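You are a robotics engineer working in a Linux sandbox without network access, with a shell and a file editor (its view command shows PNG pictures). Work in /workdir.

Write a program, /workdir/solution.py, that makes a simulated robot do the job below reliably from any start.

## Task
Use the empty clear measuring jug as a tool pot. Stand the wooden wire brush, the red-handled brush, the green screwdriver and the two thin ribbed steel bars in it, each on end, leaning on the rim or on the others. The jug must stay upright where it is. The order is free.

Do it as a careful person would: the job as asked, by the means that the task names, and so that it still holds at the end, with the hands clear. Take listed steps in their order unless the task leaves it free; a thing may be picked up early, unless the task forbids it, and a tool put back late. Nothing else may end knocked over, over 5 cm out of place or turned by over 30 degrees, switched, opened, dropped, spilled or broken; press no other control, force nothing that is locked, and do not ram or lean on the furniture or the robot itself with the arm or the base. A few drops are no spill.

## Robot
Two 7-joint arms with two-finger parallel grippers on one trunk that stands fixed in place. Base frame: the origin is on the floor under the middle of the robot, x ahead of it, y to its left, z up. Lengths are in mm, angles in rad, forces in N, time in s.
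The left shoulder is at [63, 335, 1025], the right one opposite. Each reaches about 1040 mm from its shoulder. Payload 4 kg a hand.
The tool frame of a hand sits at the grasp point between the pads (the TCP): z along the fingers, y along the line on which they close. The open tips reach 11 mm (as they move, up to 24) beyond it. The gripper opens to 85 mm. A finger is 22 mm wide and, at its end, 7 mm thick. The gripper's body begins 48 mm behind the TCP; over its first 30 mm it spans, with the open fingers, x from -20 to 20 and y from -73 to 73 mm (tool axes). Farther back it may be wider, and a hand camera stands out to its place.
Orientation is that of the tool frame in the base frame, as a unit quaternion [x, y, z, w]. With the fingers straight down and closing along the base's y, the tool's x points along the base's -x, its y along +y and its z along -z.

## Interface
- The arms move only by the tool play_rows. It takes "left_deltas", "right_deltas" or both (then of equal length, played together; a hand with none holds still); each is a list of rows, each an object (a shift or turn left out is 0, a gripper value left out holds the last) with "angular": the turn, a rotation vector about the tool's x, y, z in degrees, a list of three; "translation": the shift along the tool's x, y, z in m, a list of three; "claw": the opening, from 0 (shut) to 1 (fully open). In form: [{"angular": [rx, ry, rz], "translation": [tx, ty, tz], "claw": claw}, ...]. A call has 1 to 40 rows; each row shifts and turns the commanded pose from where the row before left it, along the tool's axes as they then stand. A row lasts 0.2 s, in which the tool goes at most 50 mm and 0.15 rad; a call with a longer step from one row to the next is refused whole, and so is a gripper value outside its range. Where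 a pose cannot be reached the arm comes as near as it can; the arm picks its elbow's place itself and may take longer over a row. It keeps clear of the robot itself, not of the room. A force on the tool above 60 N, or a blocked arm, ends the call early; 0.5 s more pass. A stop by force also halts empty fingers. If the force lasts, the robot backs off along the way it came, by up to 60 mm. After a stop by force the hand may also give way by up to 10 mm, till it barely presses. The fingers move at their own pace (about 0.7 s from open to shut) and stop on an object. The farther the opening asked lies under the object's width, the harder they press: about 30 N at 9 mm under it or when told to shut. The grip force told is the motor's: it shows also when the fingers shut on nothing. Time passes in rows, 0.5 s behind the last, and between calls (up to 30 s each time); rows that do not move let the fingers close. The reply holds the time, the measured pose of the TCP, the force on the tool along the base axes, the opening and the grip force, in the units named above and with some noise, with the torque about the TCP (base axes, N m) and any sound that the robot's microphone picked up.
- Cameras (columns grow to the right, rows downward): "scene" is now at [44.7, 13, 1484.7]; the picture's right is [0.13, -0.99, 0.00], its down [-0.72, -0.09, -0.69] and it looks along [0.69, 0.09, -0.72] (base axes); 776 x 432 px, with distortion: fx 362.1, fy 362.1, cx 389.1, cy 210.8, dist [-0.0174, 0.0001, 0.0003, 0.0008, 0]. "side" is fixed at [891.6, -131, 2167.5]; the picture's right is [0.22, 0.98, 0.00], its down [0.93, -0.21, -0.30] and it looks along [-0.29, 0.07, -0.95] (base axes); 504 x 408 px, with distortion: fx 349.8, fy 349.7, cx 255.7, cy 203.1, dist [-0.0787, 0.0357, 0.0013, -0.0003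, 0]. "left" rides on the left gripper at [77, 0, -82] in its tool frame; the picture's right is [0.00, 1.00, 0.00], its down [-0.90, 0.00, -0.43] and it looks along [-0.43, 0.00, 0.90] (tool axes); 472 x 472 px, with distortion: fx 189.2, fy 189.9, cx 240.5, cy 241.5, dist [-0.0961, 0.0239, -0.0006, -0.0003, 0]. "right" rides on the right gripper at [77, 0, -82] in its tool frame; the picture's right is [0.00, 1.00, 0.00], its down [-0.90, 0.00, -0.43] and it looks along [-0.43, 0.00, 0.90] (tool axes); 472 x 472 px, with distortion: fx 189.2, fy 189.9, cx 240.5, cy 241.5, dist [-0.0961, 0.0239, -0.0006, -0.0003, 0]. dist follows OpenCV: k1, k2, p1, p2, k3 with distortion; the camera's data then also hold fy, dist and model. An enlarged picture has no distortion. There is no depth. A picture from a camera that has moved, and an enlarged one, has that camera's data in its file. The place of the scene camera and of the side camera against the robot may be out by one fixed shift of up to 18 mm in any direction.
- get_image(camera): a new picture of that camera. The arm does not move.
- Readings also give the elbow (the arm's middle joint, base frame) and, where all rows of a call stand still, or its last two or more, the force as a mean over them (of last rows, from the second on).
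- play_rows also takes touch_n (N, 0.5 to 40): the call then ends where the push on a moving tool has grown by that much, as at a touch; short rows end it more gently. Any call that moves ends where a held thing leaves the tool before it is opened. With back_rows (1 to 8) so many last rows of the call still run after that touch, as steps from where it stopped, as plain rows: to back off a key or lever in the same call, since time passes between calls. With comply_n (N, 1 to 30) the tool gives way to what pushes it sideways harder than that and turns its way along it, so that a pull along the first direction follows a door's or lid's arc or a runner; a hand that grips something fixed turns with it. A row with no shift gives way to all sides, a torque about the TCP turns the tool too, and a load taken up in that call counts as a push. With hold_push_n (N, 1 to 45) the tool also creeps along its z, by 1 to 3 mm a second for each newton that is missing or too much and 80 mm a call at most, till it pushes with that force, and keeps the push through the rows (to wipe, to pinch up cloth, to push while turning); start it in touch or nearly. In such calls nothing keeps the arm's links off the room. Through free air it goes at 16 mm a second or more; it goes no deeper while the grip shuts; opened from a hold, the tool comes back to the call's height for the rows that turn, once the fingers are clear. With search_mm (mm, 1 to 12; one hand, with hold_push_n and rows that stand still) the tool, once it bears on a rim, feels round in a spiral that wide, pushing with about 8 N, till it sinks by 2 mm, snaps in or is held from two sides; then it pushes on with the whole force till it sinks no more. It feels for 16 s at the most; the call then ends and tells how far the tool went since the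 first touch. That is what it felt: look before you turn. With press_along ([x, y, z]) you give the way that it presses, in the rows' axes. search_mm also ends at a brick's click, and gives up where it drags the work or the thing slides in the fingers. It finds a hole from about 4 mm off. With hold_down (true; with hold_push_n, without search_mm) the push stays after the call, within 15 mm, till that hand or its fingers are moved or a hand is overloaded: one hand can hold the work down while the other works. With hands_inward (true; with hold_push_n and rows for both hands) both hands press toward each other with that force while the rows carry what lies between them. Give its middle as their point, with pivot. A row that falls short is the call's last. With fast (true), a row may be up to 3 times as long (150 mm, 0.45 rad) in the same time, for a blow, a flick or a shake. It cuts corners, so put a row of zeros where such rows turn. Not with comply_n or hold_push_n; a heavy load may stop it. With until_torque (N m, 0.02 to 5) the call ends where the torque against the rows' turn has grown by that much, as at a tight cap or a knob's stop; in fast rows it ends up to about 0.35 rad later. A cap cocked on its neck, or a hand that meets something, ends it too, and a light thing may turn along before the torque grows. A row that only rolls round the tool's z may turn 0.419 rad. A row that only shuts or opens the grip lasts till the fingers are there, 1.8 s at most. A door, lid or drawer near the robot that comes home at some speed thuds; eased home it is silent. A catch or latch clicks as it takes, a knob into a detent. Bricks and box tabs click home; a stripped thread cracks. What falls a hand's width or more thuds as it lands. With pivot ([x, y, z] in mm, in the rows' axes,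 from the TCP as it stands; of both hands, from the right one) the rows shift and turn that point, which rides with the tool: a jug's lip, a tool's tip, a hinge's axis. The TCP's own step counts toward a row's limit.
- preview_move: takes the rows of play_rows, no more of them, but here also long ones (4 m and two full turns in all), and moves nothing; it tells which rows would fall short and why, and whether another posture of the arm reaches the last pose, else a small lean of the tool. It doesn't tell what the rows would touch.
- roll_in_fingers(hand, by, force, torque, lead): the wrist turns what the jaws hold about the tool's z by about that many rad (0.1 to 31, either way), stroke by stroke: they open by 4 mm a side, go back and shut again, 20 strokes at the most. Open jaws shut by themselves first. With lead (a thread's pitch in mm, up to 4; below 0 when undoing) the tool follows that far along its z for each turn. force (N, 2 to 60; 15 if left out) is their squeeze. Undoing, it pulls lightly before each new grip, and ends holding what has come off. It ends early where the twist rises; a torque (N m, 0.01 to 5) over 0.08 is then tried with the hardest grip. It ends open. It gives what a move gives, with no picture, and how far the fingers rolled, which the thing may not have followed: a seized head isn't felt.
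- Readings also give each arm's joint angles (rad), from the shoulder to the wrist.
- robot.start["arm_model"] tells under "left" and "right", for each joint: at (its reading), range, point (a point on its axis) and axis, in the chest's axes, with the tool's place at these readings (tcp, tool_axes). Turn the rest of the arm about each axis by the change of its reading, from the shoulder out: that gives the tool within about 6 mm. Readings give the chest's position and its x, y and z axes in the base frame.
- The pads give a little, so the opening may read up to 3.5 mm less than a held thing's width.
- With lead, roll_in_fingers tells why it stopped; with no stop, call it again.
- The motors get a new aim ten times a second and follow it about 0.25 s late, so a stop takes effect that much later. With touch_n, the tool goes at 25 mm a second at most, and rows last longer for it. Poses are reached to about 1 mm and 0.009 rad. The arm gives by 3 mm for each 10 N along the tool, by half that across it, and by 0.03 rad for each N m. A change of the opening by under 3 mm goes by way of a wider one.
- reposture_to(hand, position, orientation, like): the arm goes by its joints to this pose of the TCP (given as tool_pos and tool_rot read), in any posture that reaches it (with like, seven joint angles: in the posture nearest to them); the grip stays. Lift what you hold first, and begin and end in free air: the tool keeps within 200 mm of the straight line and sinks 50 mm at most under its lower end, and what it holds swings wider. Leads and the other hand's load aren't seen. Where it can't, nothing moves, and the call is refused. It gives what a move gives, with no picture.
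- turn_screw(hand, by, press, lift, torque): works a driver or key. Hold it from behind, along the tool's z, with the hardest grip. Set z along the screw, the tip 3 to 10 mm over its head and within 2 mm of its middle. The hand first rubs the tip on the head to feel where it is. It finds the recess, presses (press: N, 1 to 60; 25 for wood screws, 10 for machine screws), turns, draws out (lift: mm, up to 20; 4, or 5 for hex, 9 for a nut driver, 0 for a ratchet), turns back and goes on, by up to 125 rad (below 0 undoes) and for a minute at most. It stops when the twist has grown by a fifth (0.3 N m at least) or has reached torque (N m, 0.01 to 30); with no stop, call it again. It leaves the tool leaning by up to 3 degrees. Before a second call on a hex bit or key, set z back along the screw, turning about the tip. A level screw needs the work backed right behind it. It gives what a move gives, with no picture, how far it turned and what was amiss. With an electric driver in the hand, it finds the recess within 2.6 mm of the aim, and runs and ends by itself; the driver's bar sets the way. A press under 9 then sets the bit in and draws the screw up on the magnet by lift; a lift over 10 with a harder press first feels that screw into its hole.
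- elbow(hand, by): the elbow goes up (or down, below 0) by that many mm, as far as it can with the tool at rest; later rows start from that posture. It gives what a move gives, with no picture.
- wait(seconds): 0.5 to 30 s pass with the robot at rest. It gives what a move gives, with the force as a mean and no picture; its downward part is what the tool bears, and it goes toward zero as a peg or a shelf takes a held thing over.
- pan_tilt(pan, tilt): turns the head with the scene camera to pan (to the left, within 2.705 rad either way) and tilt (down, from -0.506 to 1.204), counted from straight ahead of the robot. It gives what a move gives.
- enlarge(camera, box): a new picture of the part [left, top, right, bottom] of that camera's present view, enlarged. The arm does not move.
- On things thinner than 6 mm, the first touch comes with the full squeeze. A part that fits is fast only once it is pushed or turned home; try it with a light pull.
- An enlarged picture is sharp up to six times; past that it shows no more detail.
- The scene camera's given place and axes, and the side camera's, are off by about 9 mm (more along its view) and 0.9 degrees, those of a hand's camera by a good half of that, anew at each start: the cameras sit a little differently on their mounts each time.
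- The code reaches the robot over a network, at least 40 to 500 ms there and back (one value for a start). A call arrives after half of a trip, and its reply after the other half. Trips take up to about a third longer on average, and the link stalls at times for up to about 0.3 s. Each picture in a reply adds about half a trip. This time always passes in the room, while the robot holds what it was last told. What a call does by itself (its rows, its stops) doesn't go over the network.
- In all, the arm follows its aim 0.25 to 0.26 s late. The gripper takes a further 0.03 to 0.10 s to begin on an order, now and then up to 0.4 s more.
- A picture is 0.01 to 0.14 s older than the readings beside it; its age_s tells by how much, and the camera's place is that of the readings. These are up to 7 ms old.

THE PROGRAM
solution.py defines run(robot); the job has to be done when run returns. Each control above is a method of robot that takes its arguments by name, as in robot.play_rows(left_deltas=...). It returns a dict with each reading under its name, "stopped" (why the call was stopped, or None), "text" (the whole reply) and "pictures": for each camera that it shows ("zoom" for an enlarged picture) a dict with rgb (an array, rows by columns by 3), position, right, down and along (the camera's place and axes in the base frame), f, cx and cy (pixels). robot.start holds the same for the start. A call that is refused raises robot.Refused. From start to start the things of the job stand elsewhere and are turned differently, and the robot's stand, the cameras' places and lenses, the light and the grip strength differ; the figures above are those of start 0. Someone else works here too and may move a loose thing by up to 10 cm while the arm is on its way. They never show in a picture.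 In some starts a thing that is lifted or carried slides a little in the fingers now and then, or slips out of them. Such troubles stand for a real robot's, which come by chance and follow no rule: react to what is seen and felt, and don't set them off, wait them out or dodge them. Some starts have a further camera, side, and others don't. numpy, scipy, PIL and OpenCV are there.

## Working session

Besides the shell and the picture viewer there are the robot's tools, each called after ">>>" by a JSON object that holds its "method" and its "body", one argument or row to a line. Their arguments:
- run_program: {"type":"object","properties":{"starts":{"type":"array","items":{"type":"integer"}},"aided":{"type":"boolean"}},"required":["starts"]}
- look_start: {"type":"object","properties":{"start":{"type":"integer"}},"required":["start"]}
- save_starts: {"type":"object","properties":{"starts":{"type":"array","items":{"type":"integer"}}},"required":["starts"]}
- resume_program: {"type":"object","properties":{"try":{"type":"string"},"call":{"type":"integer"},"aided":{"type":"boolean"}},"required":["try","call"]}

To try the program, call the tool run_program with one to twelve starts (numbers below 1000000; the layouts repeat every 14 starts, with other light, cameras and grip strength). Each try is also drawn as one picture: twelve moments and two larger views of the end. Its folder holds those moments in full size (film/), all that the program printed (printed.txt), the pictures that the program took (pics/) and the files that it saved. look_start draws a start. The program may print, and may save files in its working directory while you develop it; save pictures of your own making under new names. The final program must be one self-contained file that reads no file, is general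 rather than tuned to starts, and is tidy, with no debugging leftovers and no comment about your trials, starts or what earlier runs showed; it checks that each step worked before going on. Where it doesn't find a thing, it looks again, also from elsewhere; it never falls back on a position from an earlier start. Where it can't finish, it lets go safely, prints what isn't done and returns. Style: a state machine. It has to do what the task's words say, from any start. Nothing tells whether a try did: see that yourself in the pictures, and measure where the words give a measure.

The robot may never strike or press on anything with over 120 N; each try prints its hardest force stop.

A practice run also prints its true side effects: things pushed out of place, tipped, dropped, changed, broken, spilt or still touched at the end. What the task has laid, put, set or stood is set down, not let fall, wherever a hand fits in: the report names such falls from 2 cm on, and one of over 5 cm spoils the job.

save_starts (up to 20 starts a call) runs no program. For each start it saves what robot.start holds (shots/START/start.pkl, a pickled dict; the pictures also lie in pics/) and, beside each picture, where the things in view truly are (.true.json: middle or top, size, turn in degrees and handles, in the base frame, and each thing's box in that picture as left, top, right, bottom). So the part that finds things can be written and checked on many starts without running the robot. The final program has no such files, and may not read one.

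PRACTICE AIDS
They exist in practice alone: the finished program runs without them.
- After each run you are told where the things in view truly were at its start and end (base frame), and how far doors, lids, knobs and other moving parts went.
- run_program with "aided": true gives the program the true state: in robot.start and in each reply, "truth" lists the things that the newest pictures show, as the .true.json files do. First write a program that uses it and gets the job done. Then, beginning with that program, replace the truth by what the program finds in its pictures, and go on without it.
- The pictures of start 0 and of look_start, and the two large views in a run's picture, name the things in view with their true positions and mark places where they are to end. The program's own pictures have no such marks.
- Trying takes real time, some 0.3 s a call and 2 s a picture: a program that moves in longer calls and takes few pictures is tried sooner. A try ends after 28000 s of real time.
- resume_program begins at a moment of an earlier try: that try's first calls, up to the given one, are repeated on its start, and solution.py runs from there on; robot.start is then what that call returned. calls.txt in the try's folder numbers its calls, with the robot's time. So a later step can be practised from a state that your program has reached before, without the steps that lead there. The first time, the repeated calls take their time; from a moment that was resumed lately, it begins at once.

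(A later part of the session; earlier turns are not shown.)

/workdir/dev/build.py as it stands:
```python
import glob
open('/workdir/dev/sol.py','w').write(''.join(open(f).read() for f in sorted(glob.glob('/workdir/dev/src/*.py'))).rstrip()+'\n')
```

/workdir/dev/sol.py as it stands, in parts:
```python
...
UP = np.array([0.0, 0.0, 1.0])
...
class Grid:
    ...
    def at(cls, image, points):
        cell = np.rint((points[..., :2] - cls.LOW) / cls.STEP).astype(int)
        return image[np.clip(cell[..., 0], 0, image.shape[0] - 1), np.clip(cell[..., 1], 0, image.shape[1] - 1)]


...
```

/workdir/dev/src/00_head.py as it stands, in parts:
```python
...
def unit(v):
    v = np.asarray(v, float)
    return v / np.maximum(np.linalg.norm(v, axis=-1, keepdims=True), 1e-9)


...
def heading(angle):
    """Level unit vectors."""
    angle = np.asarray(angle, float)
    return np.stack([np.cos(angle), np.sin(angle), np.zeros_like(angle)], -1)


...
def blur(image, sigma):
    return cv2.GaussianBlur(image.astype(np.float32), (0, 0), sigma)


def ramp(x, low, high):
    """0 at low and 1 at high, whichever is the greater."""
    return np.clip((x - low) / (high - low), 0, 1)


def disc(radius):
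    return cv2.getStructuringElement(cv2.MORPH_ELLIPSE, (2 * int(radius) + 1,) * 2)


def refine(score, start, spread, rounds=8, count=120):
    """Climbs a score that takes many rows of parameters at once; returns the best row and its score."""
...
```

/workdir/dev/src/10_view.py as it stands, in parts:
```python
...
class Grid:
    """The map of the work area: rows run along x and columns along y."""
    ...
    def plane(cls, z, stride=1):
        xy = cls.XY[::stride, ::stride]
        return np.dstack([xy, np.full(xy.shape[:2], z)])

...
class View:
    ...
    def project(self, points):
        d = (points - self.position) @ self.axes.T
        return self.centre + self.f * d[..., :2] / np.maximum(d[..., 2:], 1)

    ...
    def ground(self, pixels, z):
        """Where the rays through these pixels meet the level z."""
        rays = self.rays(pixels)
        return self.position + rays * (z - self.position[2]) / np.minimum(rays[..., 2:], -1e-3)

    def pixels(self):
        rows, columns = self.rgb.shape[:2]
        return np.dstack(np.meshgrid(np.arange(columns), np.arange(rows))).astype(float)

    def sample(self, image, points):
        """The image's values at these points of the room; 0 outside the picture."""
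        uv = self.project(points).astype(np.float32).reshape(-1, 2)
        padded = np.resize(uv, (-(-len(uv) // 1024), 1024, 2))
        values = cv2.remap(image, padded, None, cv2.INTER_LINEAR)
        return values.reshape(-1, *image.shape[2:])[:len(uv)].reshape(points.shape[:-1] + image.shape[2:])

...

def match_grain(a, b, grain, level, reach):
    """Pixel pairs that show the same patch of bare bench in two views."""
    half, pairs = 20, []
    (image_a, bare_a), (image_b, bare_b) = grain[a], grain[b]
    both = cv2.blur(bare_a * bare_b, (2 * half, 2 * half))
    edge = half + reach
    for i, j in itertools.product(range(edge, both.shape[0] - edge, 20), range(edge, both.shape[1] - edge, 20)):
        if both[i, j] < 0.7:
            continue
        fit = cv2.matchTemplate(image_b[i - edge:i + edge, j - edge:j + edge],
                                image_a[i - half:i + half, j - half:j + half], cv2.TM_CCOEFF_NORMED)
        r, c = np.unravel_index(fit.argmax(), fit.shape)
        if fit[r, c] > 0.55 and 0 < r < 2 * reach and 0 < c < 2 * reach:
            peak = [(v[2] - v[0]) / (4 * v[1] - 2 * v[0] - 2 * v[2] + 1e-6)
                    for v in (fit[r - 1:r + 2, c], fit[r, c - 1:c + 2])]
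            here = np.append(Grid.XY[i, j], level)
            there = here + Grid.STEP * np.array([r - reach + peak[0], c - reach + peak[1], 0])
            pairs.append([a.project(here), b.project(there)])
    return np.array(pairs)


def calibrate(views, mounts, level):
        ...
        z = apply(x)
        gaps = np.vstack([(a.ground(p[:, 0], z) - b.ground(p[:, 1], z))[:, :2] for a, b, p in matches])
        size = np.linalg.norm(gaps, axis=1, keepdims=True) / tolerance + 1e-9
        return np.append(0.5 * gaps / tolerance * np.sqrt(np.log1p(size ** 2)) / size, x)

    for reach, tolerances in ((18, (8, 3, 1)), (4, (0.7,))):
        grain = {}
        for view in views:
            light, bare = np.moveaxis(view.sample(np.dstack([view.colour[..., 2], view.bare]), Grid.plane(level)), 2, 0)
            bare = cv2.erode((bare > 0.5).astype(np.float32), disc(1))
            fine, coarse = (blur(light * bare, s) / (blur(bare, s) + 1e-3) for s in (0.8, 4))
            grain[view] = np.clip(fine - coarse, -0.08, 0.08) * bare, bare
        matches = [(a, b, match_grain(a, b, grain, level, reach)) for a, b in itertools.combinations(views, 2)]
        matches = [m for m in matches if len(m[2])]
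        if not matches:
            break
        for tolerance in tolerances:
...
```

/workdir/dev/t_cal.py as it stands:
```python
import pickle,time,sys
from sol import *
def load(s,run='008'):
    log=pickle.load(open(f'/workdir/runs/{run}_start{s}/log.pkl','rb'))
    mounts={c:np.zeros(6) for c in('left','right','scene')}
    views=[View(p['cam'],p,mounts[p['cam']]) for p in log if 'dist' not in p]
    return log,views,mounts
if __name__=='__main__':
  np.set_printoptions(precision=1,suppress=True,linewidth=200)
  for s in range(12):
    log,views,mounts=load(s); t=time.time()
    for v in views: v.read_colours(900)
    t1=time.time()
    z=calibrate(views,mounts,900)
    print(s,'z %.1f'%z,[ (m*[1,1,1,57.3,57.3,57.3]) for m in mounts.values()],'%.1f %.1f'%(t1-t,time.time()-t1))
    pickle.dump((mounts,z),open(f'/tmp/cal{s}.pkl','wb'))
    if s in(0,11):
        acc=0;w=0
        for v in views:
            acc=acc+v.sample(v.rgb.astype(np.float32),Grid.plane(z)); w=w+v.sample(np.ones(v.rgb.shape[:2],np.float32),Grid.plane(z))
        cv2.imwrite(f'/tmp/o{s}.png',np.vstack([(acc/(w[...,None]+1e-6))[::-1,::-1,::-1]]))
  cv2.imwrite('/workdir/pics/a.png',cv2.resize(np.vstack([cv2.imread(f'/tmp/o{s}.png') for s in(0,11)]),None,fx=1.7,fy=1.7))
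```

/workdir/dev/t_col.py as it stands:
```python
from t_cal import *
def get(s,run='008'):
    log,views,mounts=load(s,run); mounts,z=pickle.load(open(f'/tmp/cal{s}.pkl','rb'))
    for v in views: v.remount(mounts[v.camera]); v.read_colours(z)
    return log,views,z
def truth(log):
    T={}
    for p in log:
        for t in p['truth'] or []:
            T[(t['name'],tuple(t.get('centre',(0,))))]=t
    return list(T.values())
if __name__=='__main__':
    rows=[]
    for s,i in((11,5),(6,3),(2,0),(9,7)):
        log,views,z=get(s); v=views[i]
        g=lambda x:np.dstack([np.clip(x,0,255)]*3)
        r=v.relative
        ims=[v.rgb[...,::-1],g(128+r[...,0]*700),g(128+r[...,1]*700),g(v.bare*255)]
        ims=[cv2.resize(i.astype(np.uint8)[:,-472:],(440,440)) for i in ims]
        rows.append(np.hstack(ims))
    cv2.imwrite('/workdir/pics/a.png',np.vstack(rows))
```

View /workdir/pics/a.png

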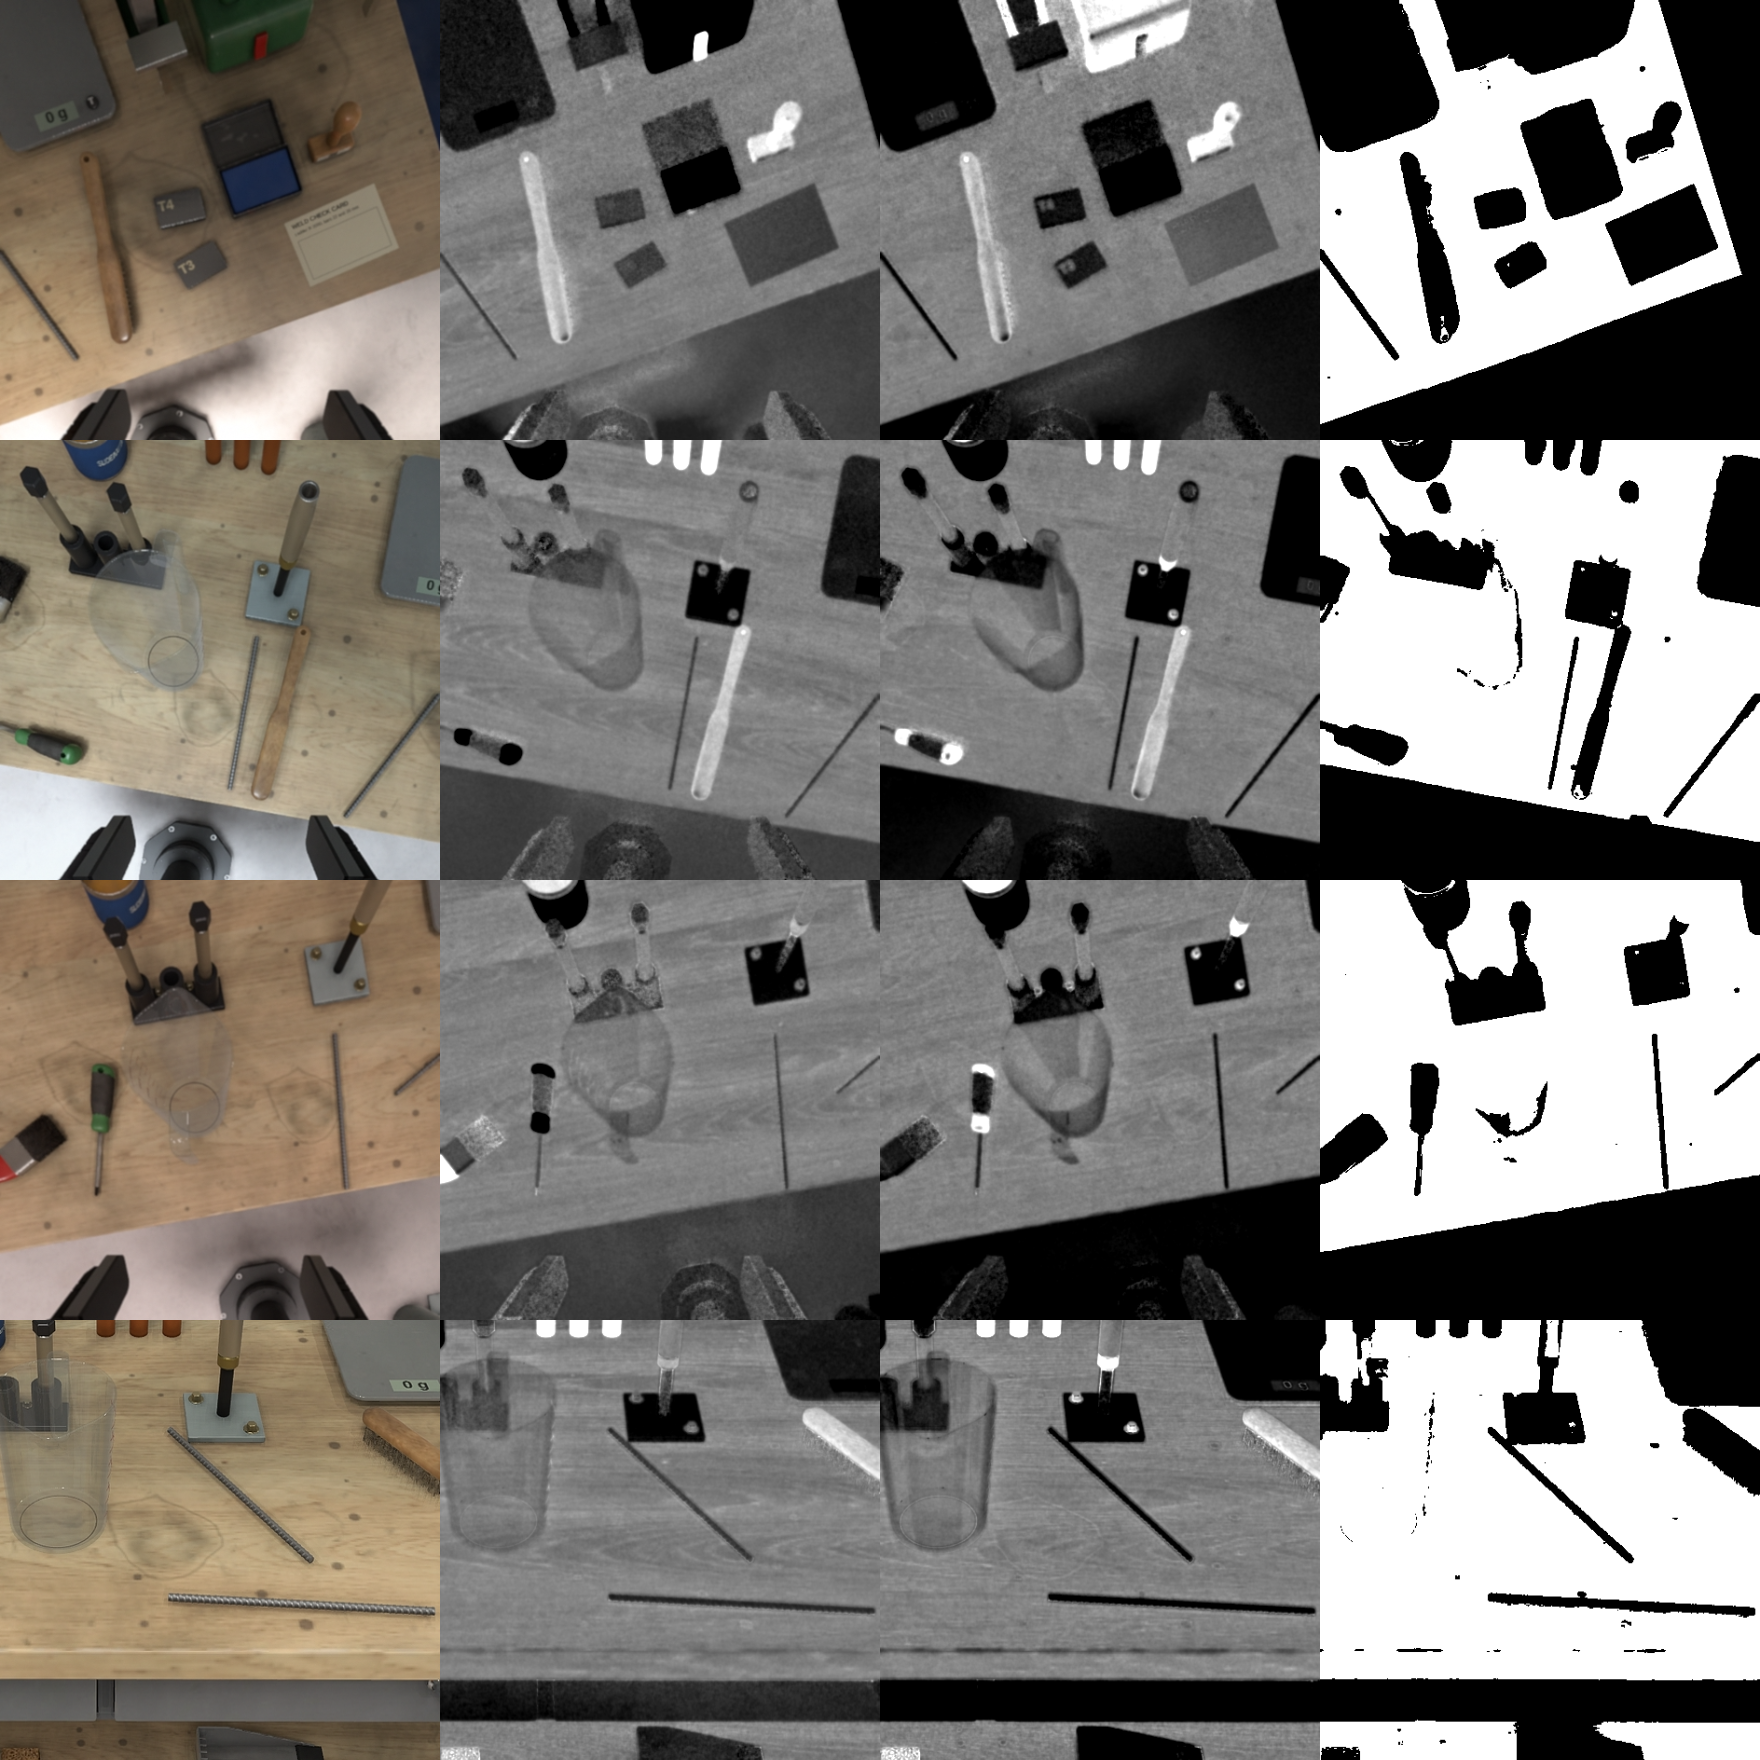

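```bash
cd /workdir/dev; python - <<'E'
import re
s=open('src/10_view.py').read()
old=s[s.index('    def sample(self'):s.index('def match_grain')]
new='''    def sample(self, image, points, outside=0.0):
        """The image's values at these points of the room."""
        uv = self.project(points).astype(np.float32).reshape(-1, 2)
        padded = np.resize(uv, (-(-len(uv) // 1024), 1024, 2))
        values = cv2.remap(image, padded, None, cv2.INTER_LINEAR, borderValue=outside)
        return values.reshape(-1, *image.shape[2:])[:len(uv)].reshape(points.shape[:-1] + image.shape[2:])

    def read_colours(self, level, typical=None):
        """Measures every pixel's colour and brightness against those of the bare bench near it."""
        logs = np.log(blur(self.rgb, 0.6) + 6)
        colour = np.dstack([logs[..., 0] - logs[..., 1], logs[..., 1] - logs[..., 2], logs.mean(2)])
        spot = self.ground(self.pixels(), level)[..., :2]
        within = np.all((spot > Grid.LOW) & (spot < Grid.HIGH), -1)
        if typical is None:
            warm = (colour[..., 0] > 0.02) & (colour[..., 0] + colour[..., 1] > 0.22) & (colour[..., 2] > 3.7)
            typical = np.median(colour[within & warm] if np.sum(within & warm) > 500 else colour[within], axis=0)
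        wood = within & np.all(np.abs(colour - typical) < (0.08, 0.09, 0.7), -1)
        for sigma, limits in ((14, (0.05, 0.06, 0.3)), (10, (0.035, 0.04, 0.25)), (10, (0.06, 0.08, 0.35))):
            sums = cv2.resize(np.dstack([colour * wood[..., None], wood]).astype(np.float32), None,
                              fx=0.25, fy=0.25, interpolation=cv2.INTER_AREA)
            sums = blur(sums, sigma) + 0.02 * blur(sums, 3 * sigma) + 1e-3 * np.append(typical, 1)
            bench = cv2.resize((sums[..., :3] / sums[..., 3:]).astype(np.float32), wood.shape[::-1])
            wood = within & np.all(np.abs(colour - bench) < limits, -1)
        self.typical, self.bare = typical, wood.astype(np.float32)
        redder, yellower, self.light = np.moveaxis(colour - bench, 2, 0).copy()
        warmer, lit = redder + yellower, ramp(colour[..., 2], 2.6, 3.1)
        self.looks = {
            "red": ramp(redder, 0.2, 0.45) * ramp(yellower, 0.2, 0.05) * lit,
            "green": ramp(redder, -0.25, -0.42) * ramp(yellower, -0.22, -0.1) * lit,
            "amber": ramp(warmer, 0.04, 0.17) * ramp(warmer, 0.8, 0.55) * ramp(self.light, -1.2, -0.9),
            "steel": np.maximum(np.clip(-warmer, -0.1, 0.45) * lit / 0.3 - np.minimum(self.light, 0.2) / 0.6, 0),
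            "haze": np.where((warmer > -0.3) & (warmer < 0.07) & (np.abs(self.light) < 0.45) & within,
                             -blur(warmer, 0.7), np.nan).astype(np.float32),
        }
        self.hidden = np.zeros(wood.shape, bool)

    def cover(self, centres, radii):
        """The pixels that these balls cover."""
        mask = np.zeros(self.rgb.shape[:2], np.uint8)
        depths = (centres - self.position) @ self.axes[2]
        for (u, v), depth, radius in zip(self.project(centres), depths, radii):
            if depth > 1.5 * radius and max(abs(u), abs(v)) < 4000:
                cv2.circle(mask, (round(u), round(v)), round(self.f * radius / depth), 1, -1)
        return mask > 0

    def hide(self, centres, radii):
        """Marks what these balls cover as not seen."""
        self.hidden |= self.cover(centres, radii)
        for image in self.looks.values():
            image[self.hidden] = np.nan


'''
s=s.replace(old,new).replace("np.dstack([view.colour[..., 2], view.bare])","np.dstack([view.light, view.bare])")
open('src/10_view.py','w').write(s)
E
cat > src/20_tools.py <<'E'

# ---------------------------------------------------------------- the tools

class Kind:
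    """A tool's shape, counted from the end that is to stand on the jug's floor.

    profile: rows of (distance, half width, half thickness); colours: rows of (from, to, look);
    rest: the heights of its axis when it lies on the bench, the usual one first; balance: its centre of mass;
    holds: where it is gripped for standing it up; slants: the hand's angles to its axis there, the best first;
    roll: how far the hand may lean sideways (degrees); lean: where it is to lean, as a bearing from the jug.
    """

    def __init__(self, name, profile, colours, rest, balance, holds, slants, roll, lean):
        self.name, self.profile, self.colours, self.rest = name, np.array(profile, float), colours, rest
        self.balance, self.holds, self.slants, self.roll, self.lean = balance, holds, slants, roll, lean
        self.length = self.profile[-1, 0]
        self.probes = {}
        for start, end, look in colours:
            rows = self.probes.setdefault(look, [])
            for s in np.linspace(start + 4, end - 4, max(1, round((end - start) / 8))):
                inner, outer = max(self.half_thickness(s) - 3.5, 0), self.half_width(s) + 4.5
                rows.append([(s, -inner), (s, inner), (s, -outer), (s, outer)])
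            for tip, way in ((0, 1), (self.length, -1)):
                if tip in (start, end):
                    rows += [[(tip + way * d, 0)] * 2 + [(tip - way * (d + 1), 0)] * 2 for d in (3, 6)]
        self.probes = {look: np.array(rows, float) for look, rows in self.probes.items()}
        self.count = sum(map(len, self.probes.values()))

    def half_width(self, s):
        return np.interp(s, self.profile[:, 0], self.profile[:, 1])

    def half_thickness(self, s):
        return np.interp(s, self.profile[:, 0], self.profile[:, 2])


SCREWDRIVER = Kind("green screwdriver",
                   [(0, 3, 3), (98, 3, 3), (101, 13, 12), (125, 14, 13), (165, 17, 15), (196, 16, 15), (204, 11, 10)],
                   [(0, 99, "steel"), (99, 125, "green"), (125, 190, "steel"), (190, 204, "green")],
                   rest=(15,), balance=135, holds=(174, 180), slants=(75, 65, 90), roll=25, lean=0)
RED_BRUSH = Kind("red-handled brush",
                 [(0, 8, 5), (25, 14.5, 7), (80, 9, 6), (105, 13, 7), (128, 25, 8), (220, 25.5, 8.5)],
                 [(0, 128, "red"), (128, 220, "steel")],
                 rest=(8.5,), balance=125, holds=(180, 188), slants=(78, 90, 68), roll=0, lean=-60)
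BAR = Kind("steel bar", [(0, 3.5, 3.5), (250, 3.5, 3.5)], [(0, 250, "steel")],
           rest=(3.5,), balance=125, holds=(205, 190, 218), slants=(90,), roll=0, lean=70)
WIRE_BRUSH = Kind("wire brush", [(0, 10, 7), (133, 11, 7.5), (145, 14.5, 8), (266, 14.5, 8)], [(0, 266, "amber")],
                  rest=(32, 12), balance=165, holds=(205, 190, 220), slants=(75, 90, 65), roll=0, lean=-130)


@dataclass(eq=False)
class Tool:
    """place is "bench", "hand", "jug" or None when it isn't known; the axis points away from the foot."""
    kind: Kind
    place: str = None
    foot: np.ndarray = None
    axis: np.ndarray = None
    attempts: int = 0

    def point(self, s):
        return self.foot + np.multiply.outer(s, self.axis)

    def balls(self, step=6):
        s = np.arange(3, self.kind.length, step)
        return self.point(s), self.kind.half_width(s)


def contrasts(kind, feet, axes, view):
    """For each pose and probe: how clearly the tool stands out there (0 to 1), or NaN where it can't be seen."""
    across = unit(np.cross(axes, feet - view.position))
    parts = []
    for look, probes in kind.probes.items():
        points = (feet[:, None, None] + probes[..., :1] * axes[:, None, None] + probes[..., 1:] * across[:, None, None])
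        values = view.sample(view.looks[look], points, np.nan)
        parts.append(np.clip((values[..., :2] - values[..., 2:]).min(-1), 0, 1))
    return np.hstack(parts)


def support(kind, feet, axes, views):
    """The evidence for each pose: above 0 for what is seen as expected, below 0 for what is missing."""
    return sum(np.nansum(contrasts(kind, feet, axes, view) - 0.3, axis=1) for view in views) / kind.count


def is_seen(kind, foot, axis, views, need=0.5, share=0.4):
    """Whether some view shows a fair share of the tool at this pose, and the views agree on the whole."""
    values = np.vstack([contrasts(kind, foot[None], axis[None], view) for view in views])
    return np.mean(~np.isnan(values), axis=1).max() >= share and np.nanmean(values) >= need


def lying_poses(kind, rows):
    """Rows of (x, y, z of the middle, heading, slope) as feet and axes."""
    axes = heading(rows[:, 3]) * np.cos(rows[:, 4:]) + UP * np.sin(rows[:, 4:])
    return rows[:, :3] - axes * kind.length / 2, axes


def fit_lying(kind, foot, axis, views, level, reach=8):
    """Improves the pose of a lying tool. It is taken to lie flat unless the views show otherwise."""
    def score(rows):
        off = np.min([np.abs(rows[:, 2] - level - rest) for rest in kind.rest], axis=0)
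        sunk = np.maximum(level - rows[:, 2] + np.abs(rows[:, 4]) * kind.length / 2, 0)
        return support(kind, *lying_poses(kind, rows), views) - 0.004 * off - 0.3 * np.abs(rows[:, 4]) - 0.03 * sunk

    stereo = np.ptp([view.position for view in views], axis=0).max() > 100
    row = [*(foot + axis * kind.length / 2), np.arctan2(axis[1], axis[0]), np.arcsin(axis[2])]
    row, value = refine(score, row, [reach, reach, 0, reach / 130, 0])
    row, value = refine(score, row, [2.5, 2.5, 4 * stereo, 0.015, 0.03 * stereo])
    feet, axes = lying_poses(kind, row[None])
    return feet[0], axes[0], value


def find_lying(kind, views, level, near=None, reach=None):
    """Searches the views for a tool lying on the bench; returns its foot and axis, or None."""
    rng = np.random.default_rng(1)
    start, end, look = min(kind.colours, key=lambda part: (part[2] == "steel", part[0] - part[1]))
    guesses = []
    for view, rest in itertools.product(views, kind.rest):
        image = np.nan_to_num(view.looks[look])
        if look == "steel":
            size = 9 * view.f / np.linalg.norm(view.ground(view.centre, level) - view.position)
            image = cv2.morphologyEx(image, cv2.MORPH_TOPHAT, disc(np.clip(size, 3, 30)))
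        spots = view.ground(np.argwhere(image > 0.7)[:, ::-1].astype(float), level + rest)
        keep = np.all((spots[:, :2] > Grid.LOW) & (spots[:, :2] < Grid.HIGH), -1)
        if near is not None:
            keep &= np.linalg.norm(spots - near, axis=1) < reach + kind.length / 2
        if keep.sum() < 15:
            continue
        count = min(20000, 40 * keep.sum())
        axes = heading(rng.uniform(0, 2 * np.pi, count))
        feet = rng.choice(spots[keep], count) - axes * rng.uniform(start, end, (count, 1))
        best = np.argsort(-support(kind, feet, axes, [view]))[:60]
        guesses.append(np.hstack([feet[best], axes[best]]))
    if not guesses:
        return None
    guesses = np.vstack(guesses)
    guesses = guesses[np.argsort(-support(kind, guesses[:, :3], guesses[:, 3:], views))]
    fits = []
    while len(guesses) and len(fits) < 4:
        fits.append(fit_lying(kind, guesses[0, :3], guesses[0, 3:], views, level))
        guesses = guesses[np.linalg.norm(guesses[:, :3] - guesses[0, :3], axis=1) > 15]
    foot, axis, _ = max(fits, key=lambda fit: fit[2])
    return (foot, axis) if is_seen(kind, foot, axis, views) else None

E
cat > src/30_jug.py <<'E'

# ---------------------------------------------------------------- the jug

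@dataclass
class Jug:
    """base is the middle of its underside; handle is the bearing of its handle."""
    base: np.ndarray
    handle: float = 0.0
    HEIGHT, FLOOR, WALL, RING = 145.0, 4.0, 3.0, 40.5

    @classmethod
    def radius(cls, height):
        return 49 + 11 * height / cls.HEIGHT

    def clearance(self, points, solid):
        """Signed distance to the jug with its handle and spout; solid counts its inside as taken."""
        d = points - self.base
        height, out = d[..., 2], np.hypot(d[..., 0], d[..., 1])
        beyond = out - self.radius(np.clip(height, 0, self.HEIGHT))
        side = beyond if solid else np.abs(beyond + self.WALL / 2) - self.WALL / 2
        body = corner_distance(side, height - self.HEIGHT)
        along, across = d @ heading(self.handle), np.abs(d @ heading(self.handle + np.pi / 2))
        handle = corner_distance(corner_distance(np.abs(along - 80) - 22, across - 12), height - 142)
        spout = np.hypot(np.hypot(along + 65, across), height - 137) - 9
        return np.minimum(body, np.minimum(handle, spout))


def corner_distance(a, b):
    """Signed distance to the region where both signed distances are negative."""
    return np.hypot(np.maximum(a, 0), np.maximum(b, 0)) + np.minimum(np.maximum(a, b), 0)


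def outline_support(bases, view, gap):
    """How much of a jug's outline shows as a step from hazy to clear bench, for each base."""
    toward = view.position - bases
    bearing = np.arctan2(toward[:, 1:2], toward[:, :1])
    graze = np.arccos(np.minimum(Jug.radius(toward[:, 2:]) / np.hypot(toward[:, :1], toward[:, 1:2]), 1))
    rise, foot, top = np.linspace(10, 135, 9), np.linspace(-1, 1, 13), np.linspace(0, 1, 15)
    angles = bearing + np.hstack([graze * foot, graze + 0 * rise, 0 * rise - graze, graze + 2 * (np.pi - graze) * top])
    heights = np.concatenate([2 + 0 * foot, rise, rise, Jug.HEIGHT + 0 * top])[:, None]
    inner, outer = (view.sample(view.looks["haze"], bases[:, None] + UP * heights
                                + heading(angles) * (Jug.radius(heights) + d), np.nan) for d in (-gap, gap))
    return np.nansum(np.clip((inner - outer) / 0.05, -1, 1) - 0.15, axis=1) / len(heights)


def ring_support(bases, view):
    """How much of the thin dark ring under a jug's floor shows, for each base."""
    around = heading(np.linspace(0, 2 * np.pi, 40, endpoint=False))
    inner, ring, outer = (view.sample(view.light, bases[:, None] + UP + around * (Jug.RING + d)) for d in (-3, 0, 3))
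    return np.clip((np.minimum(inner, outer) - ring) / 0.08, 0, 1).mean(1)


def fit_jug(views, level, near=None, reach=None):
    """Finds the jug, anywhere or within reach of a place; returns it and the mean support, 0 to about 1."""
    def score(rows):
        bases = np.column_stack([rows, np.full(len(rows), level)])
        return sum(outline_support(bases, view, 2.5) + 0.5 * ring_support(bases, view) for view in views)

    bases = Grid.plane(level, 3 if near is None else 1).reshape(-1, 3)
    if near is not None:
        bases = bases[np.linalg.norm(bases - near, axis=1) < reach]
    coarse = sum(outline_support(bases, view, 5) for view in views)
    xy, value = refine(score, bases[coarse.argmax(), :2], [4, 4])
    return Jug(np.append(xy, level)), value / len(views)


def find_handle(jug, views):
    """The bearing at which a strip of haze stands off from the jug."""
    bearings = np.radians(np.arange(0, 360, 3))
    strip = np.array([(72, 132), (84, 128), (92, 115), (94, 100), (95, 85), (95, 70), (95, 55), (95, 42)])
    points = jug.base + heading(bearings)[:, None] * strip[:, :1] + UP * strip[:, 1:]
    total = 0
    for view in views:
        across = unit(np.cross(np.gradient(points, axis=1), points - view.position))
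        left, middle, right = (view.sample(view.looks["haze"], points + d * across, np.nan) for d in (-15, 0, 15))
        total = total + np.nansum(np.clip((middle - np.maximum(left, right)) / 0.03, -0.3, 1), axis=1)
    return bearings[ndimage.gaussian_filter1d(total, 1, mode="wrap").argmax()]

E
cat > t_det.py <<'E'
from t_col import *
np.set_printoptions(precision=1,suppress=True,linewidth=200)
NAMES={'wire brush':(WIRE_BRUSH,1),'grease brush':(RED_BRUSH,1),'cross screwdriver':(SCREWDRIVER,-1),'ribbed cross bar':(BAR,1)}
def err(kind,foot,axis,T):
    c=foot+axis*kind.length/2
    t=min([t for t in T if NAMES.get(t['name'],(0,))[0] is kind],key=lambda t:np.linalg.norm(t['centre']-c))
    a=heading(np.radians(t['yaw']))*NAMES[t['name']][1]
    if kind is BAR and a@axis<0: a=-a
    d=c-t['centre']
    return '%s(%.0f %.0f z%.0f %.1fd %.1fs)'%(kind.name[:3],d@a,d@np.cross(UP,a),c[2]-900,np.degrees(np.arctan2(np.cross(a,axis)[2],a@axis)),np.degrees(axis[2]))
if __name__=='__main__':
  for s in range(12):
    log,views,z=get(s); T=truth(log); t0=time.time()
    jug,val=fit_jug(views,z); h=find_handle(jug,views)
    tj=[t for t in T if 'jug' in t['name']][0]; ax=tj['centre']-15*heading(np.radians(tj['yaw']))
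    out='%d jug %s %.2f h%.0f %.1fs|'%(s,(jug.base-ax)[:2],val,(np.degrees(h)-tj['yaw']+180)%360-180,time.time()-t0)
    for kind in (SCREWDRIVER,RED_BRUSH,WIRE_BRUSH,BAR,BAR,BAR):
        r=find_lying(kind,views,z)
        if r is None: out+=' none'; continue
        q=np.nanmean(np.vstack([contrasts(kind,r[0][None],r[1][None],v) for v in views]))
        out+=' '+err(kind,*r,T)+'%.2f'%q
        for v in views: v.hide(*Tool(kind,'bench',*r).balls(3))
    print(out,'%.1fs'%(time.time()-t0))
E
python build.py; python t_cal.py 2>/dev/null | cut -c1-12 | tr '\n' ' '; python t_det.py
```

```text
0 z 901.8 [a 1 z 899.6 [a 2 z 901.2 [a 3 z 899.9 [a 4 z 902.0 [a 5 z 902.8 [a 6 z 902.1 [a 7 z 902.1 [a 8 z 901.8 [a 9 z 902.0 [a 10 z 900.3 [ 11 z 903.0 [ 0 jug [0.7 0.6] 0.68 h-2 2.7s| gre(6 2 z13 1.0d 3.9s)0.74 red(-5 3 z11 0.6d -1.4s)0.85 wir(-7 -1 z28 0.1d -2.6s)0.88 ste(-4 -2 z2 0.6d -0.1s)0.97 ste(-5 -1 z3 -0.9d 0.1s)0.95 ste(5 -1 z5 0.8d 0.0s)0.94 23.4s
1 jug [-1.3 -0.2] 0.64 h-80 2.6s| gre(-1 2 z11 -1.0d 3.4s)0.85 red(-7 -1 z9 -0.1d 1.8s)0.87 wir(-4 1 z28 0.8d -1.9s)0.88 ste(1 -1 z3 -0.4d 0.3s)0.99 ste(-2 1 z1 0.2d -0.5s)1.00 ste(6 -3 z3 -0.1d 0.0s)0.71 24.6s
2 jug [-1.4  0.2] 0.65 h1 2.6s| gre(2 1 z10 -0.6d 3.7s)0.78 red(-3 1 z10 0.9d -1.7s)0.87 wir(-6 2 z33 -0.3d 0.0s)0.82 ste(-3 -1 z3 -0.2d -0.2s)1.00 ste(-0 1 z2 -0.3d 0.0s)0.96 none 24.2s
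3 jug [0.1 0.2] 0.68 h4 2.6s| gre(-0 3 z9 0.5d 2.9s)0.80 red(-6 0 z11 0.7d 1.0s)0.87 wir(-6 1 z27 0.5d -2.6s)0.89 ste(0 0 z2 0.7d -0.6s)0.98 ste(2 0 z3 1.2d -0.3s)0.96 ste(2 4 z3 0.3d -0.1s)0.82 25.1s
4 jug [ 0.2 -0.1] 0.60 h-1 2.7s| gre(1 -2 z11 0.5d 4.9s)0.85 red(-0 1 z10 0.3d -1.8s)0.89 wir(-7 -2 z33 -1.6d -0.1s)0.77 ste(1 -2 z4 0.9d 0.4s)0.96 ste(-3 -0 z4 -1.2d -0.1s)0.91 ste(-613 -180 z5 -85.7d 0.2s)0.50 24.7s
5 jug [0.5 0.9] 0.64 h-1 2.6s| gre(3 2 z12 -1.2d 5.3s)0.81 red(-5 -2 z11 -0.1d 0.1s)0.81 wir(1 1 z30 -0.6d -0.7s)0.85 ste(-3 -1 z5 0.3d -0.3s)0.99 ste(4 -0 z4 -0.4d 0.4s)0.98 none 25.3s
6 jug [ 0.9 -0.5] 0.65 h1 2.6s| gre(0 3 z13 -2.0d 4.1s)0.79 red(-5 1 z10 -0.4d 1.9s)0.93 wir(-12 -0 z32 -1.4d 0.3s)0.74 ste(1 -0 z6 0.3d 0.0s)0.99 ste(2 -0 z4 0.9d 0.1s)0.93 ste(1 -4 z4 0.5d -0.1s)0.79 24.3s
7 jug [-1.   1.2] 0.71 h1 2.7s| gre(-2 0 z11 0.2d 3.6s)0.80 red(-5 -0 z14 0.5d 1.4s)0.84 wir(-6 -0 z29 -0.1d -2.5s)0.87 ste(-1 -1 z3 0.6d -0.1s)0.98 ste(3 1 z4 0.2d 0.2s)0.94 ste(-1 2 z6 0.7d -0.2s)0.85 24.9s
8 jug [0.2 1.5] 0.63 h0 2.7s| gre(-1 -0 z11 -0.3d 3.7s)0.86 red(-6 -1 z9 -1.1d -0.5s)0.95 wir(-4 -1 z30 -0.7d -2.2s)0.83 ste(2 -0 z4 -0.1d 0.3s)0.98 ste(1 1 z3 0.1d 0.5s)0.94 ste(56 -934 z5 81.9d 0.0s)0.65 25.5s
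9 jug [-0.2 -0.9] 0.65 h3 2.7s| gre(0 0 z12 -1.1d 4.4s)0.86 red(-3 -2 z9 -0.9d 1.1s)0.90 wir(-0 -0 z28 0.8d -0.6s)0.86 ste(2 1 z4 -0.1d 0.0s)0.98 ste(1 -2 z3 0.4d -0.0s)0.94 ste(-1 4 z6 0.1d 0.1s)0.68 25.1s
10 jug [-0.2  0. ] 0.57 h2 3.0s| gre(2 -0 z11 -0.3d 1.8s)0.84 red(-7 1 z9 -1.0d 1.3s)0.91 wir(-9 -1 z30 -0.1d -0.1s)0.88 ste(-2 -1 z3 0.3d -0.1s)1.00 ste(-2 0 z3 0.0d -1.0s)0.91 ste(-169 1152 z4 88.5d 0.0s)0.99 25.8s
11 jug [-0.6  0.4] 0.72 h1 2.8s| gre(5 2 z14 1.0d 4.4s)0.80 red(-6 1 z10 0.8d -1.5s)0.90 wir(-5 1 z29 0.1d -2.0s)0.78 ste(-1 1 z6 0.2d -0.0s)1.00 ste(-1 -1 z5 0.2d -0.8s)1.00 ste(-228 650 z7 4.7d -0.0s)0.69 24.5s
```

```bash
cd /workdir/dev; cat > t_ov.py <<'E'
from t_det import *
rows=[]
for s,name in((0,'cross screwdriver'),(4,'cross screwdriver'),(1,'grease brush'),(6,'wire brush')):
    log,views,z=get(s); T=truth(log)
    t=[t for t in T if t['name']==name][0]; kind,sg=NAMES[name]
    a=heading(np.radians(t['yaw']))*sg; c=np.array(t['centre']); c[2]=z+kind.rest[0]; foot=c-a*kind.length/2
    vs=sorted(views,key=lambda v:-np.nansum(contrasts(kind,foot[None],a[None],v)+.3))[:3]
    ims=[]
    for v in vs:
        n=unit(np.cross(a,foot-v.position))
        U,V=np.meshgrid(np.arange(-20,290,.5),np.arange(-45,45,.5))
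        im=v.sample(v.rgb,foot+U[...,None]*a+V[...,None]*n)[...,::-1].copy()
        for s_ in np.linspace(0,kind.length,30):
            for sg in(-1,1): cv2.circle(im,(int((s_+20)*2),int((sg*kind.half_width(s_)+45)*2)),1,(255,255,0),-1)
        for st,en,_ in kind.colours: cv2.line(im,(int((en+20)*2),0),(int((en+20)*2),25),(0,255,255))
        ims.append(im)
    rows.append(np.hstack(ims))
cv2.imwrite('/workdir/pics/a.png',np.vstack(rows))
E
python t_ov.py
```

```text
(no output)
```

View /workdir/pics/a.png

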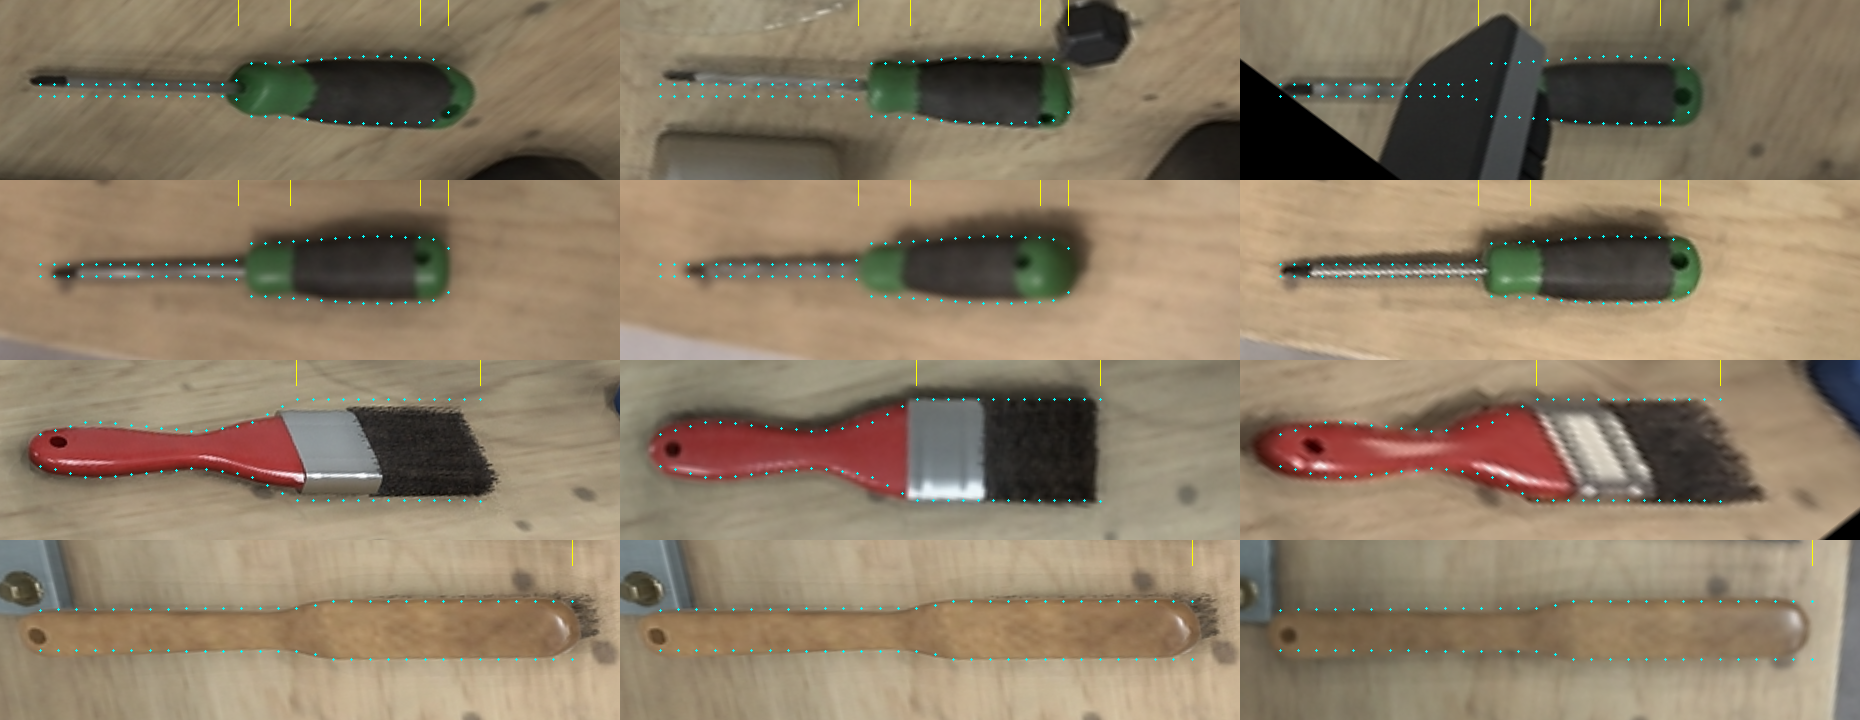

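```bash
cd /workdir/dev; python - <<'E'
s=open('src/20_tools.py').read()
s=s.replace('''rest: the heights of its axis when it lies on the bench, the usual one first; balance: its centre of mass;''','''rest, slope: the heights its middle may have when it lies, and its slope then; balance: its centre of mass;''')
s=s.replace("def __init__(self, name, profile, colours, rest, balance, holds, slants, roll, lean):","def __init__(self, name, profile, colours, rest, balance, holds, slants, lean, roll=0, slope=0):")
s=s.replace("        self.length = self.profile[-1, 0]\n","        self.length, self.slope = self.profile[-1, 0], slope\n")
s=s.replace("rest=(15,), balance=135,","rest=(10,), slope=0.075, balance=135,").replace(" roll=0, lean"," lean").replace("rest=(32, 12)","rest=(30, 12)")
s=s.replace('''        sunk = np.maximum(level - rows[:, 2] + np.abs(rows[:, 4]) * kind.length / 2, 0)
        return support(kind, *lying_poses(kind, rows), views) - 0.004 * off - 0.3 * np.abs(rows[:, 4]) - 0.03 * sunk''','''        sunk = np.maximum(level - rows[:, 2] + np.abs(rows[:, 4]) * kind.length / 2, 0)
        odd = 0.006 * off + 0.5 * np.abs(rows[:, 4] - kind.slope) + 0.03 * sunk
        return support(kind, *lying_poses(kind, rows), views) - odd''')
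s=s.replace('''        axes = heading(rng.uniform(0, 2 * np.pi, count))
        feet = rng.choice(spots[keep], count) - axes * rng.uniform(start, end, (count, 1))
''','''        axes = heading(rng.uniform(0, 2 * np.pi, count))
        middles = rng.choice(spots[keep], count) + axes * (kind.length / 2 - rng.uniform(start, end, (count, 1)))
        axes = unit(axes + UP * kind.slope)
        feet = middles - axes * kind.length / 2
''')
s=s.replace("count = min(20000, 40 * keep.sum())","count = min(12000, 20 * keep.sum())")
open('src/20_tools.py','w').write(s)
s=open('src/30_jug.py').read()
s=s.replace('''        left, middle, right = (view.sample(view.looks["haze"], points + d * across, np.nan) for d in (-15, 0, 15))
''','''        haze = np.where(view.cover(*jug.balls()), np.float32(np.nan), view.looks["haze"])
        left, middle, right = (view.sample(haze, points + d * across, np.nan) for d in (-14, 0, 14))
''')
s=s.replace('''    def clearance(self, points, solid):''','''    def balls(self):
        heights = np.linspace(20, self.HEIGHT - 25, 8)
        return self.base + UP * heights[:, None], self.radius(heights) + 4

    def clearance(self, points, solid):''')
open('src/30_jug.py','w').write(s)
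E
cat > src/35_bench.py <<'E'

# ---------------------------------------------------------------- the bench

class Bench:
    """The bench's extent and the heights of what stands on it, apart from the jug and the tools."""
    RADII = np.array([0, 6, 12, 20, 30, 42, 56, 72, 90])

    def __init__(self, views, level, jug, tools):
        self.level = level
        plane = Grid.plane(level)
        bare = np.array([view.sample(view.bare, plane, np.nan) for view in views])
        share = np.nansum(bare, 0) / np.maximum(np.sum(~np.isnan(bare), 0), 1)
        parts, _ = ndimage.label(cv2.erode((share > 0.7).astype(np.uint8), disc(2)))
        top = parts == np.bincount(parts[parts > 0]).argmax()
        outline = cv2.boxPoints(cv2.minAreaRect(np.argwhere(top)[:, ::-1].astype(np.float32)))
        self.top = cv2.fillConvexPoly(np.zeros(top.shape, np.uint8), np.rint(outline).astype(np.int32), 1) > 0
        self.inset = ndimage.distance_transform_edt(self.top) * Grid.STEP

        clear = np.any(bare > 0.7, axis=0) | (np.linalg.norm(plane - jug.base, axis=-1) < 56)
        for tool in tools:
            clear |= stamp(*tool.balls(), margin=7) > 0
        standing = cv2.morphologyEx((self.top & ~clear).astype(np.uint8), cv2.MORPH_OPEN, disc(3)) > 0
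        self.heights = np.zeros(standing.shape, np.float32)
        self.heights[standing] = self.carve(views, plane[standing], cv2.erode((self.top & clear).astype(np.uint8), disc(3)))
        self.heights[~self.top & (np.cumsum(self.top, axis=0) > 0)] = 900

    def carve(self, views, cells, clear):
        """A column is empty where some view sees bare bench through it; it ends above its last taken part."""
        heights, open_above = np.zeros(len(cells)), np.ones(len(cells), bool)
        for height in np.arange(6, 260, 6):
            points = cells + UP * height
            empty, taken = np.zeros((2, len(cells)), bool)
            for view in views:
                seen = view.sample(view.bare, points, np.nan)
                empty |= seen > 0.7
                taken |= (seen < 0.3) & (Grid.at(clear, view.ground(view.project(points), self.level)) > 0)
            open_above = ~empty & (taken | open_above)
            heights[open_above] = height
        return heights + 6


def stamp(centres, radii, margin=0):
    """A map of the top heights of these balls."""
    tops = np.zeros(Grid.XY.shape[:2], np.float32)
    for centre, radius in sorted(zip(centres, radii), key=lambda ball: ball[0][2] + ball[1]):
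        row, column = np.rint((centre[:2] - Grid.LOW) / Grid.STEP).astype(int)
        cv2.circle(tops, (int(column), int(row)), round((radius + margin) / Grid.STEP), float(centre[2] + radius), -1)
    return tops

E
cat > t_map.py <<'E'
from t_det import *
ims=[]
for s in range(12):
    log,views,z=get(s); T=truth(log); t0=time.time()
    jug,val=fit_jug(views,z); jug.handle=find_handle(jug,views)
    tj=[t for t in T if 'jug' in t['name']][0]
    tools=[]
    for t in T:
        if t['name'] in NAMES:
            kind,sg=NAMES[t['name']]; a=heading(np.radians(t['yaw']))*sg
            tools.append(Tool(kind,'bench',np.array(t['centre'])-a*kind.length/2,a))
    t0=time.time()
    b=Bench(views,z,jug,tools); print(s,'h%.0f'%((np.degrees(jug.handle)-tj['yaw']+180)%360-180),'%.1f'%(time.time()-t0),end='; ')
    im=cv2.applyColorMap(np.clip(b.heights,0,255).astype(np.uint8),cv2.COLORMAP_JET); im[b.heights==0]=0; im[(b.heights==0)&b.top]=90
    for t in tools: im[stamp(*t.balls())>0]=255
    if s in(0,1,4,6,9,11): ims.append(im[::-1,::-1])
cv2.imwrite('/workdir/pics/a.png',np.vstack([np.hstack(ims[i:i+2]) for i in(0,2,4)]))
E
python build.py; python t_map.py
```

```text
0 h1 2.0; 1 h-74 2.0; 2 h1 1.9; 3 h1 2.1; 4 h2 2.0; 5 h-1 2.0; 6 h-2 1.9; 7 h1 2.2; 8 h0 2.2; 9 h3 1.8; 10 h2 2.2; 11 h1 2.2; 
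```

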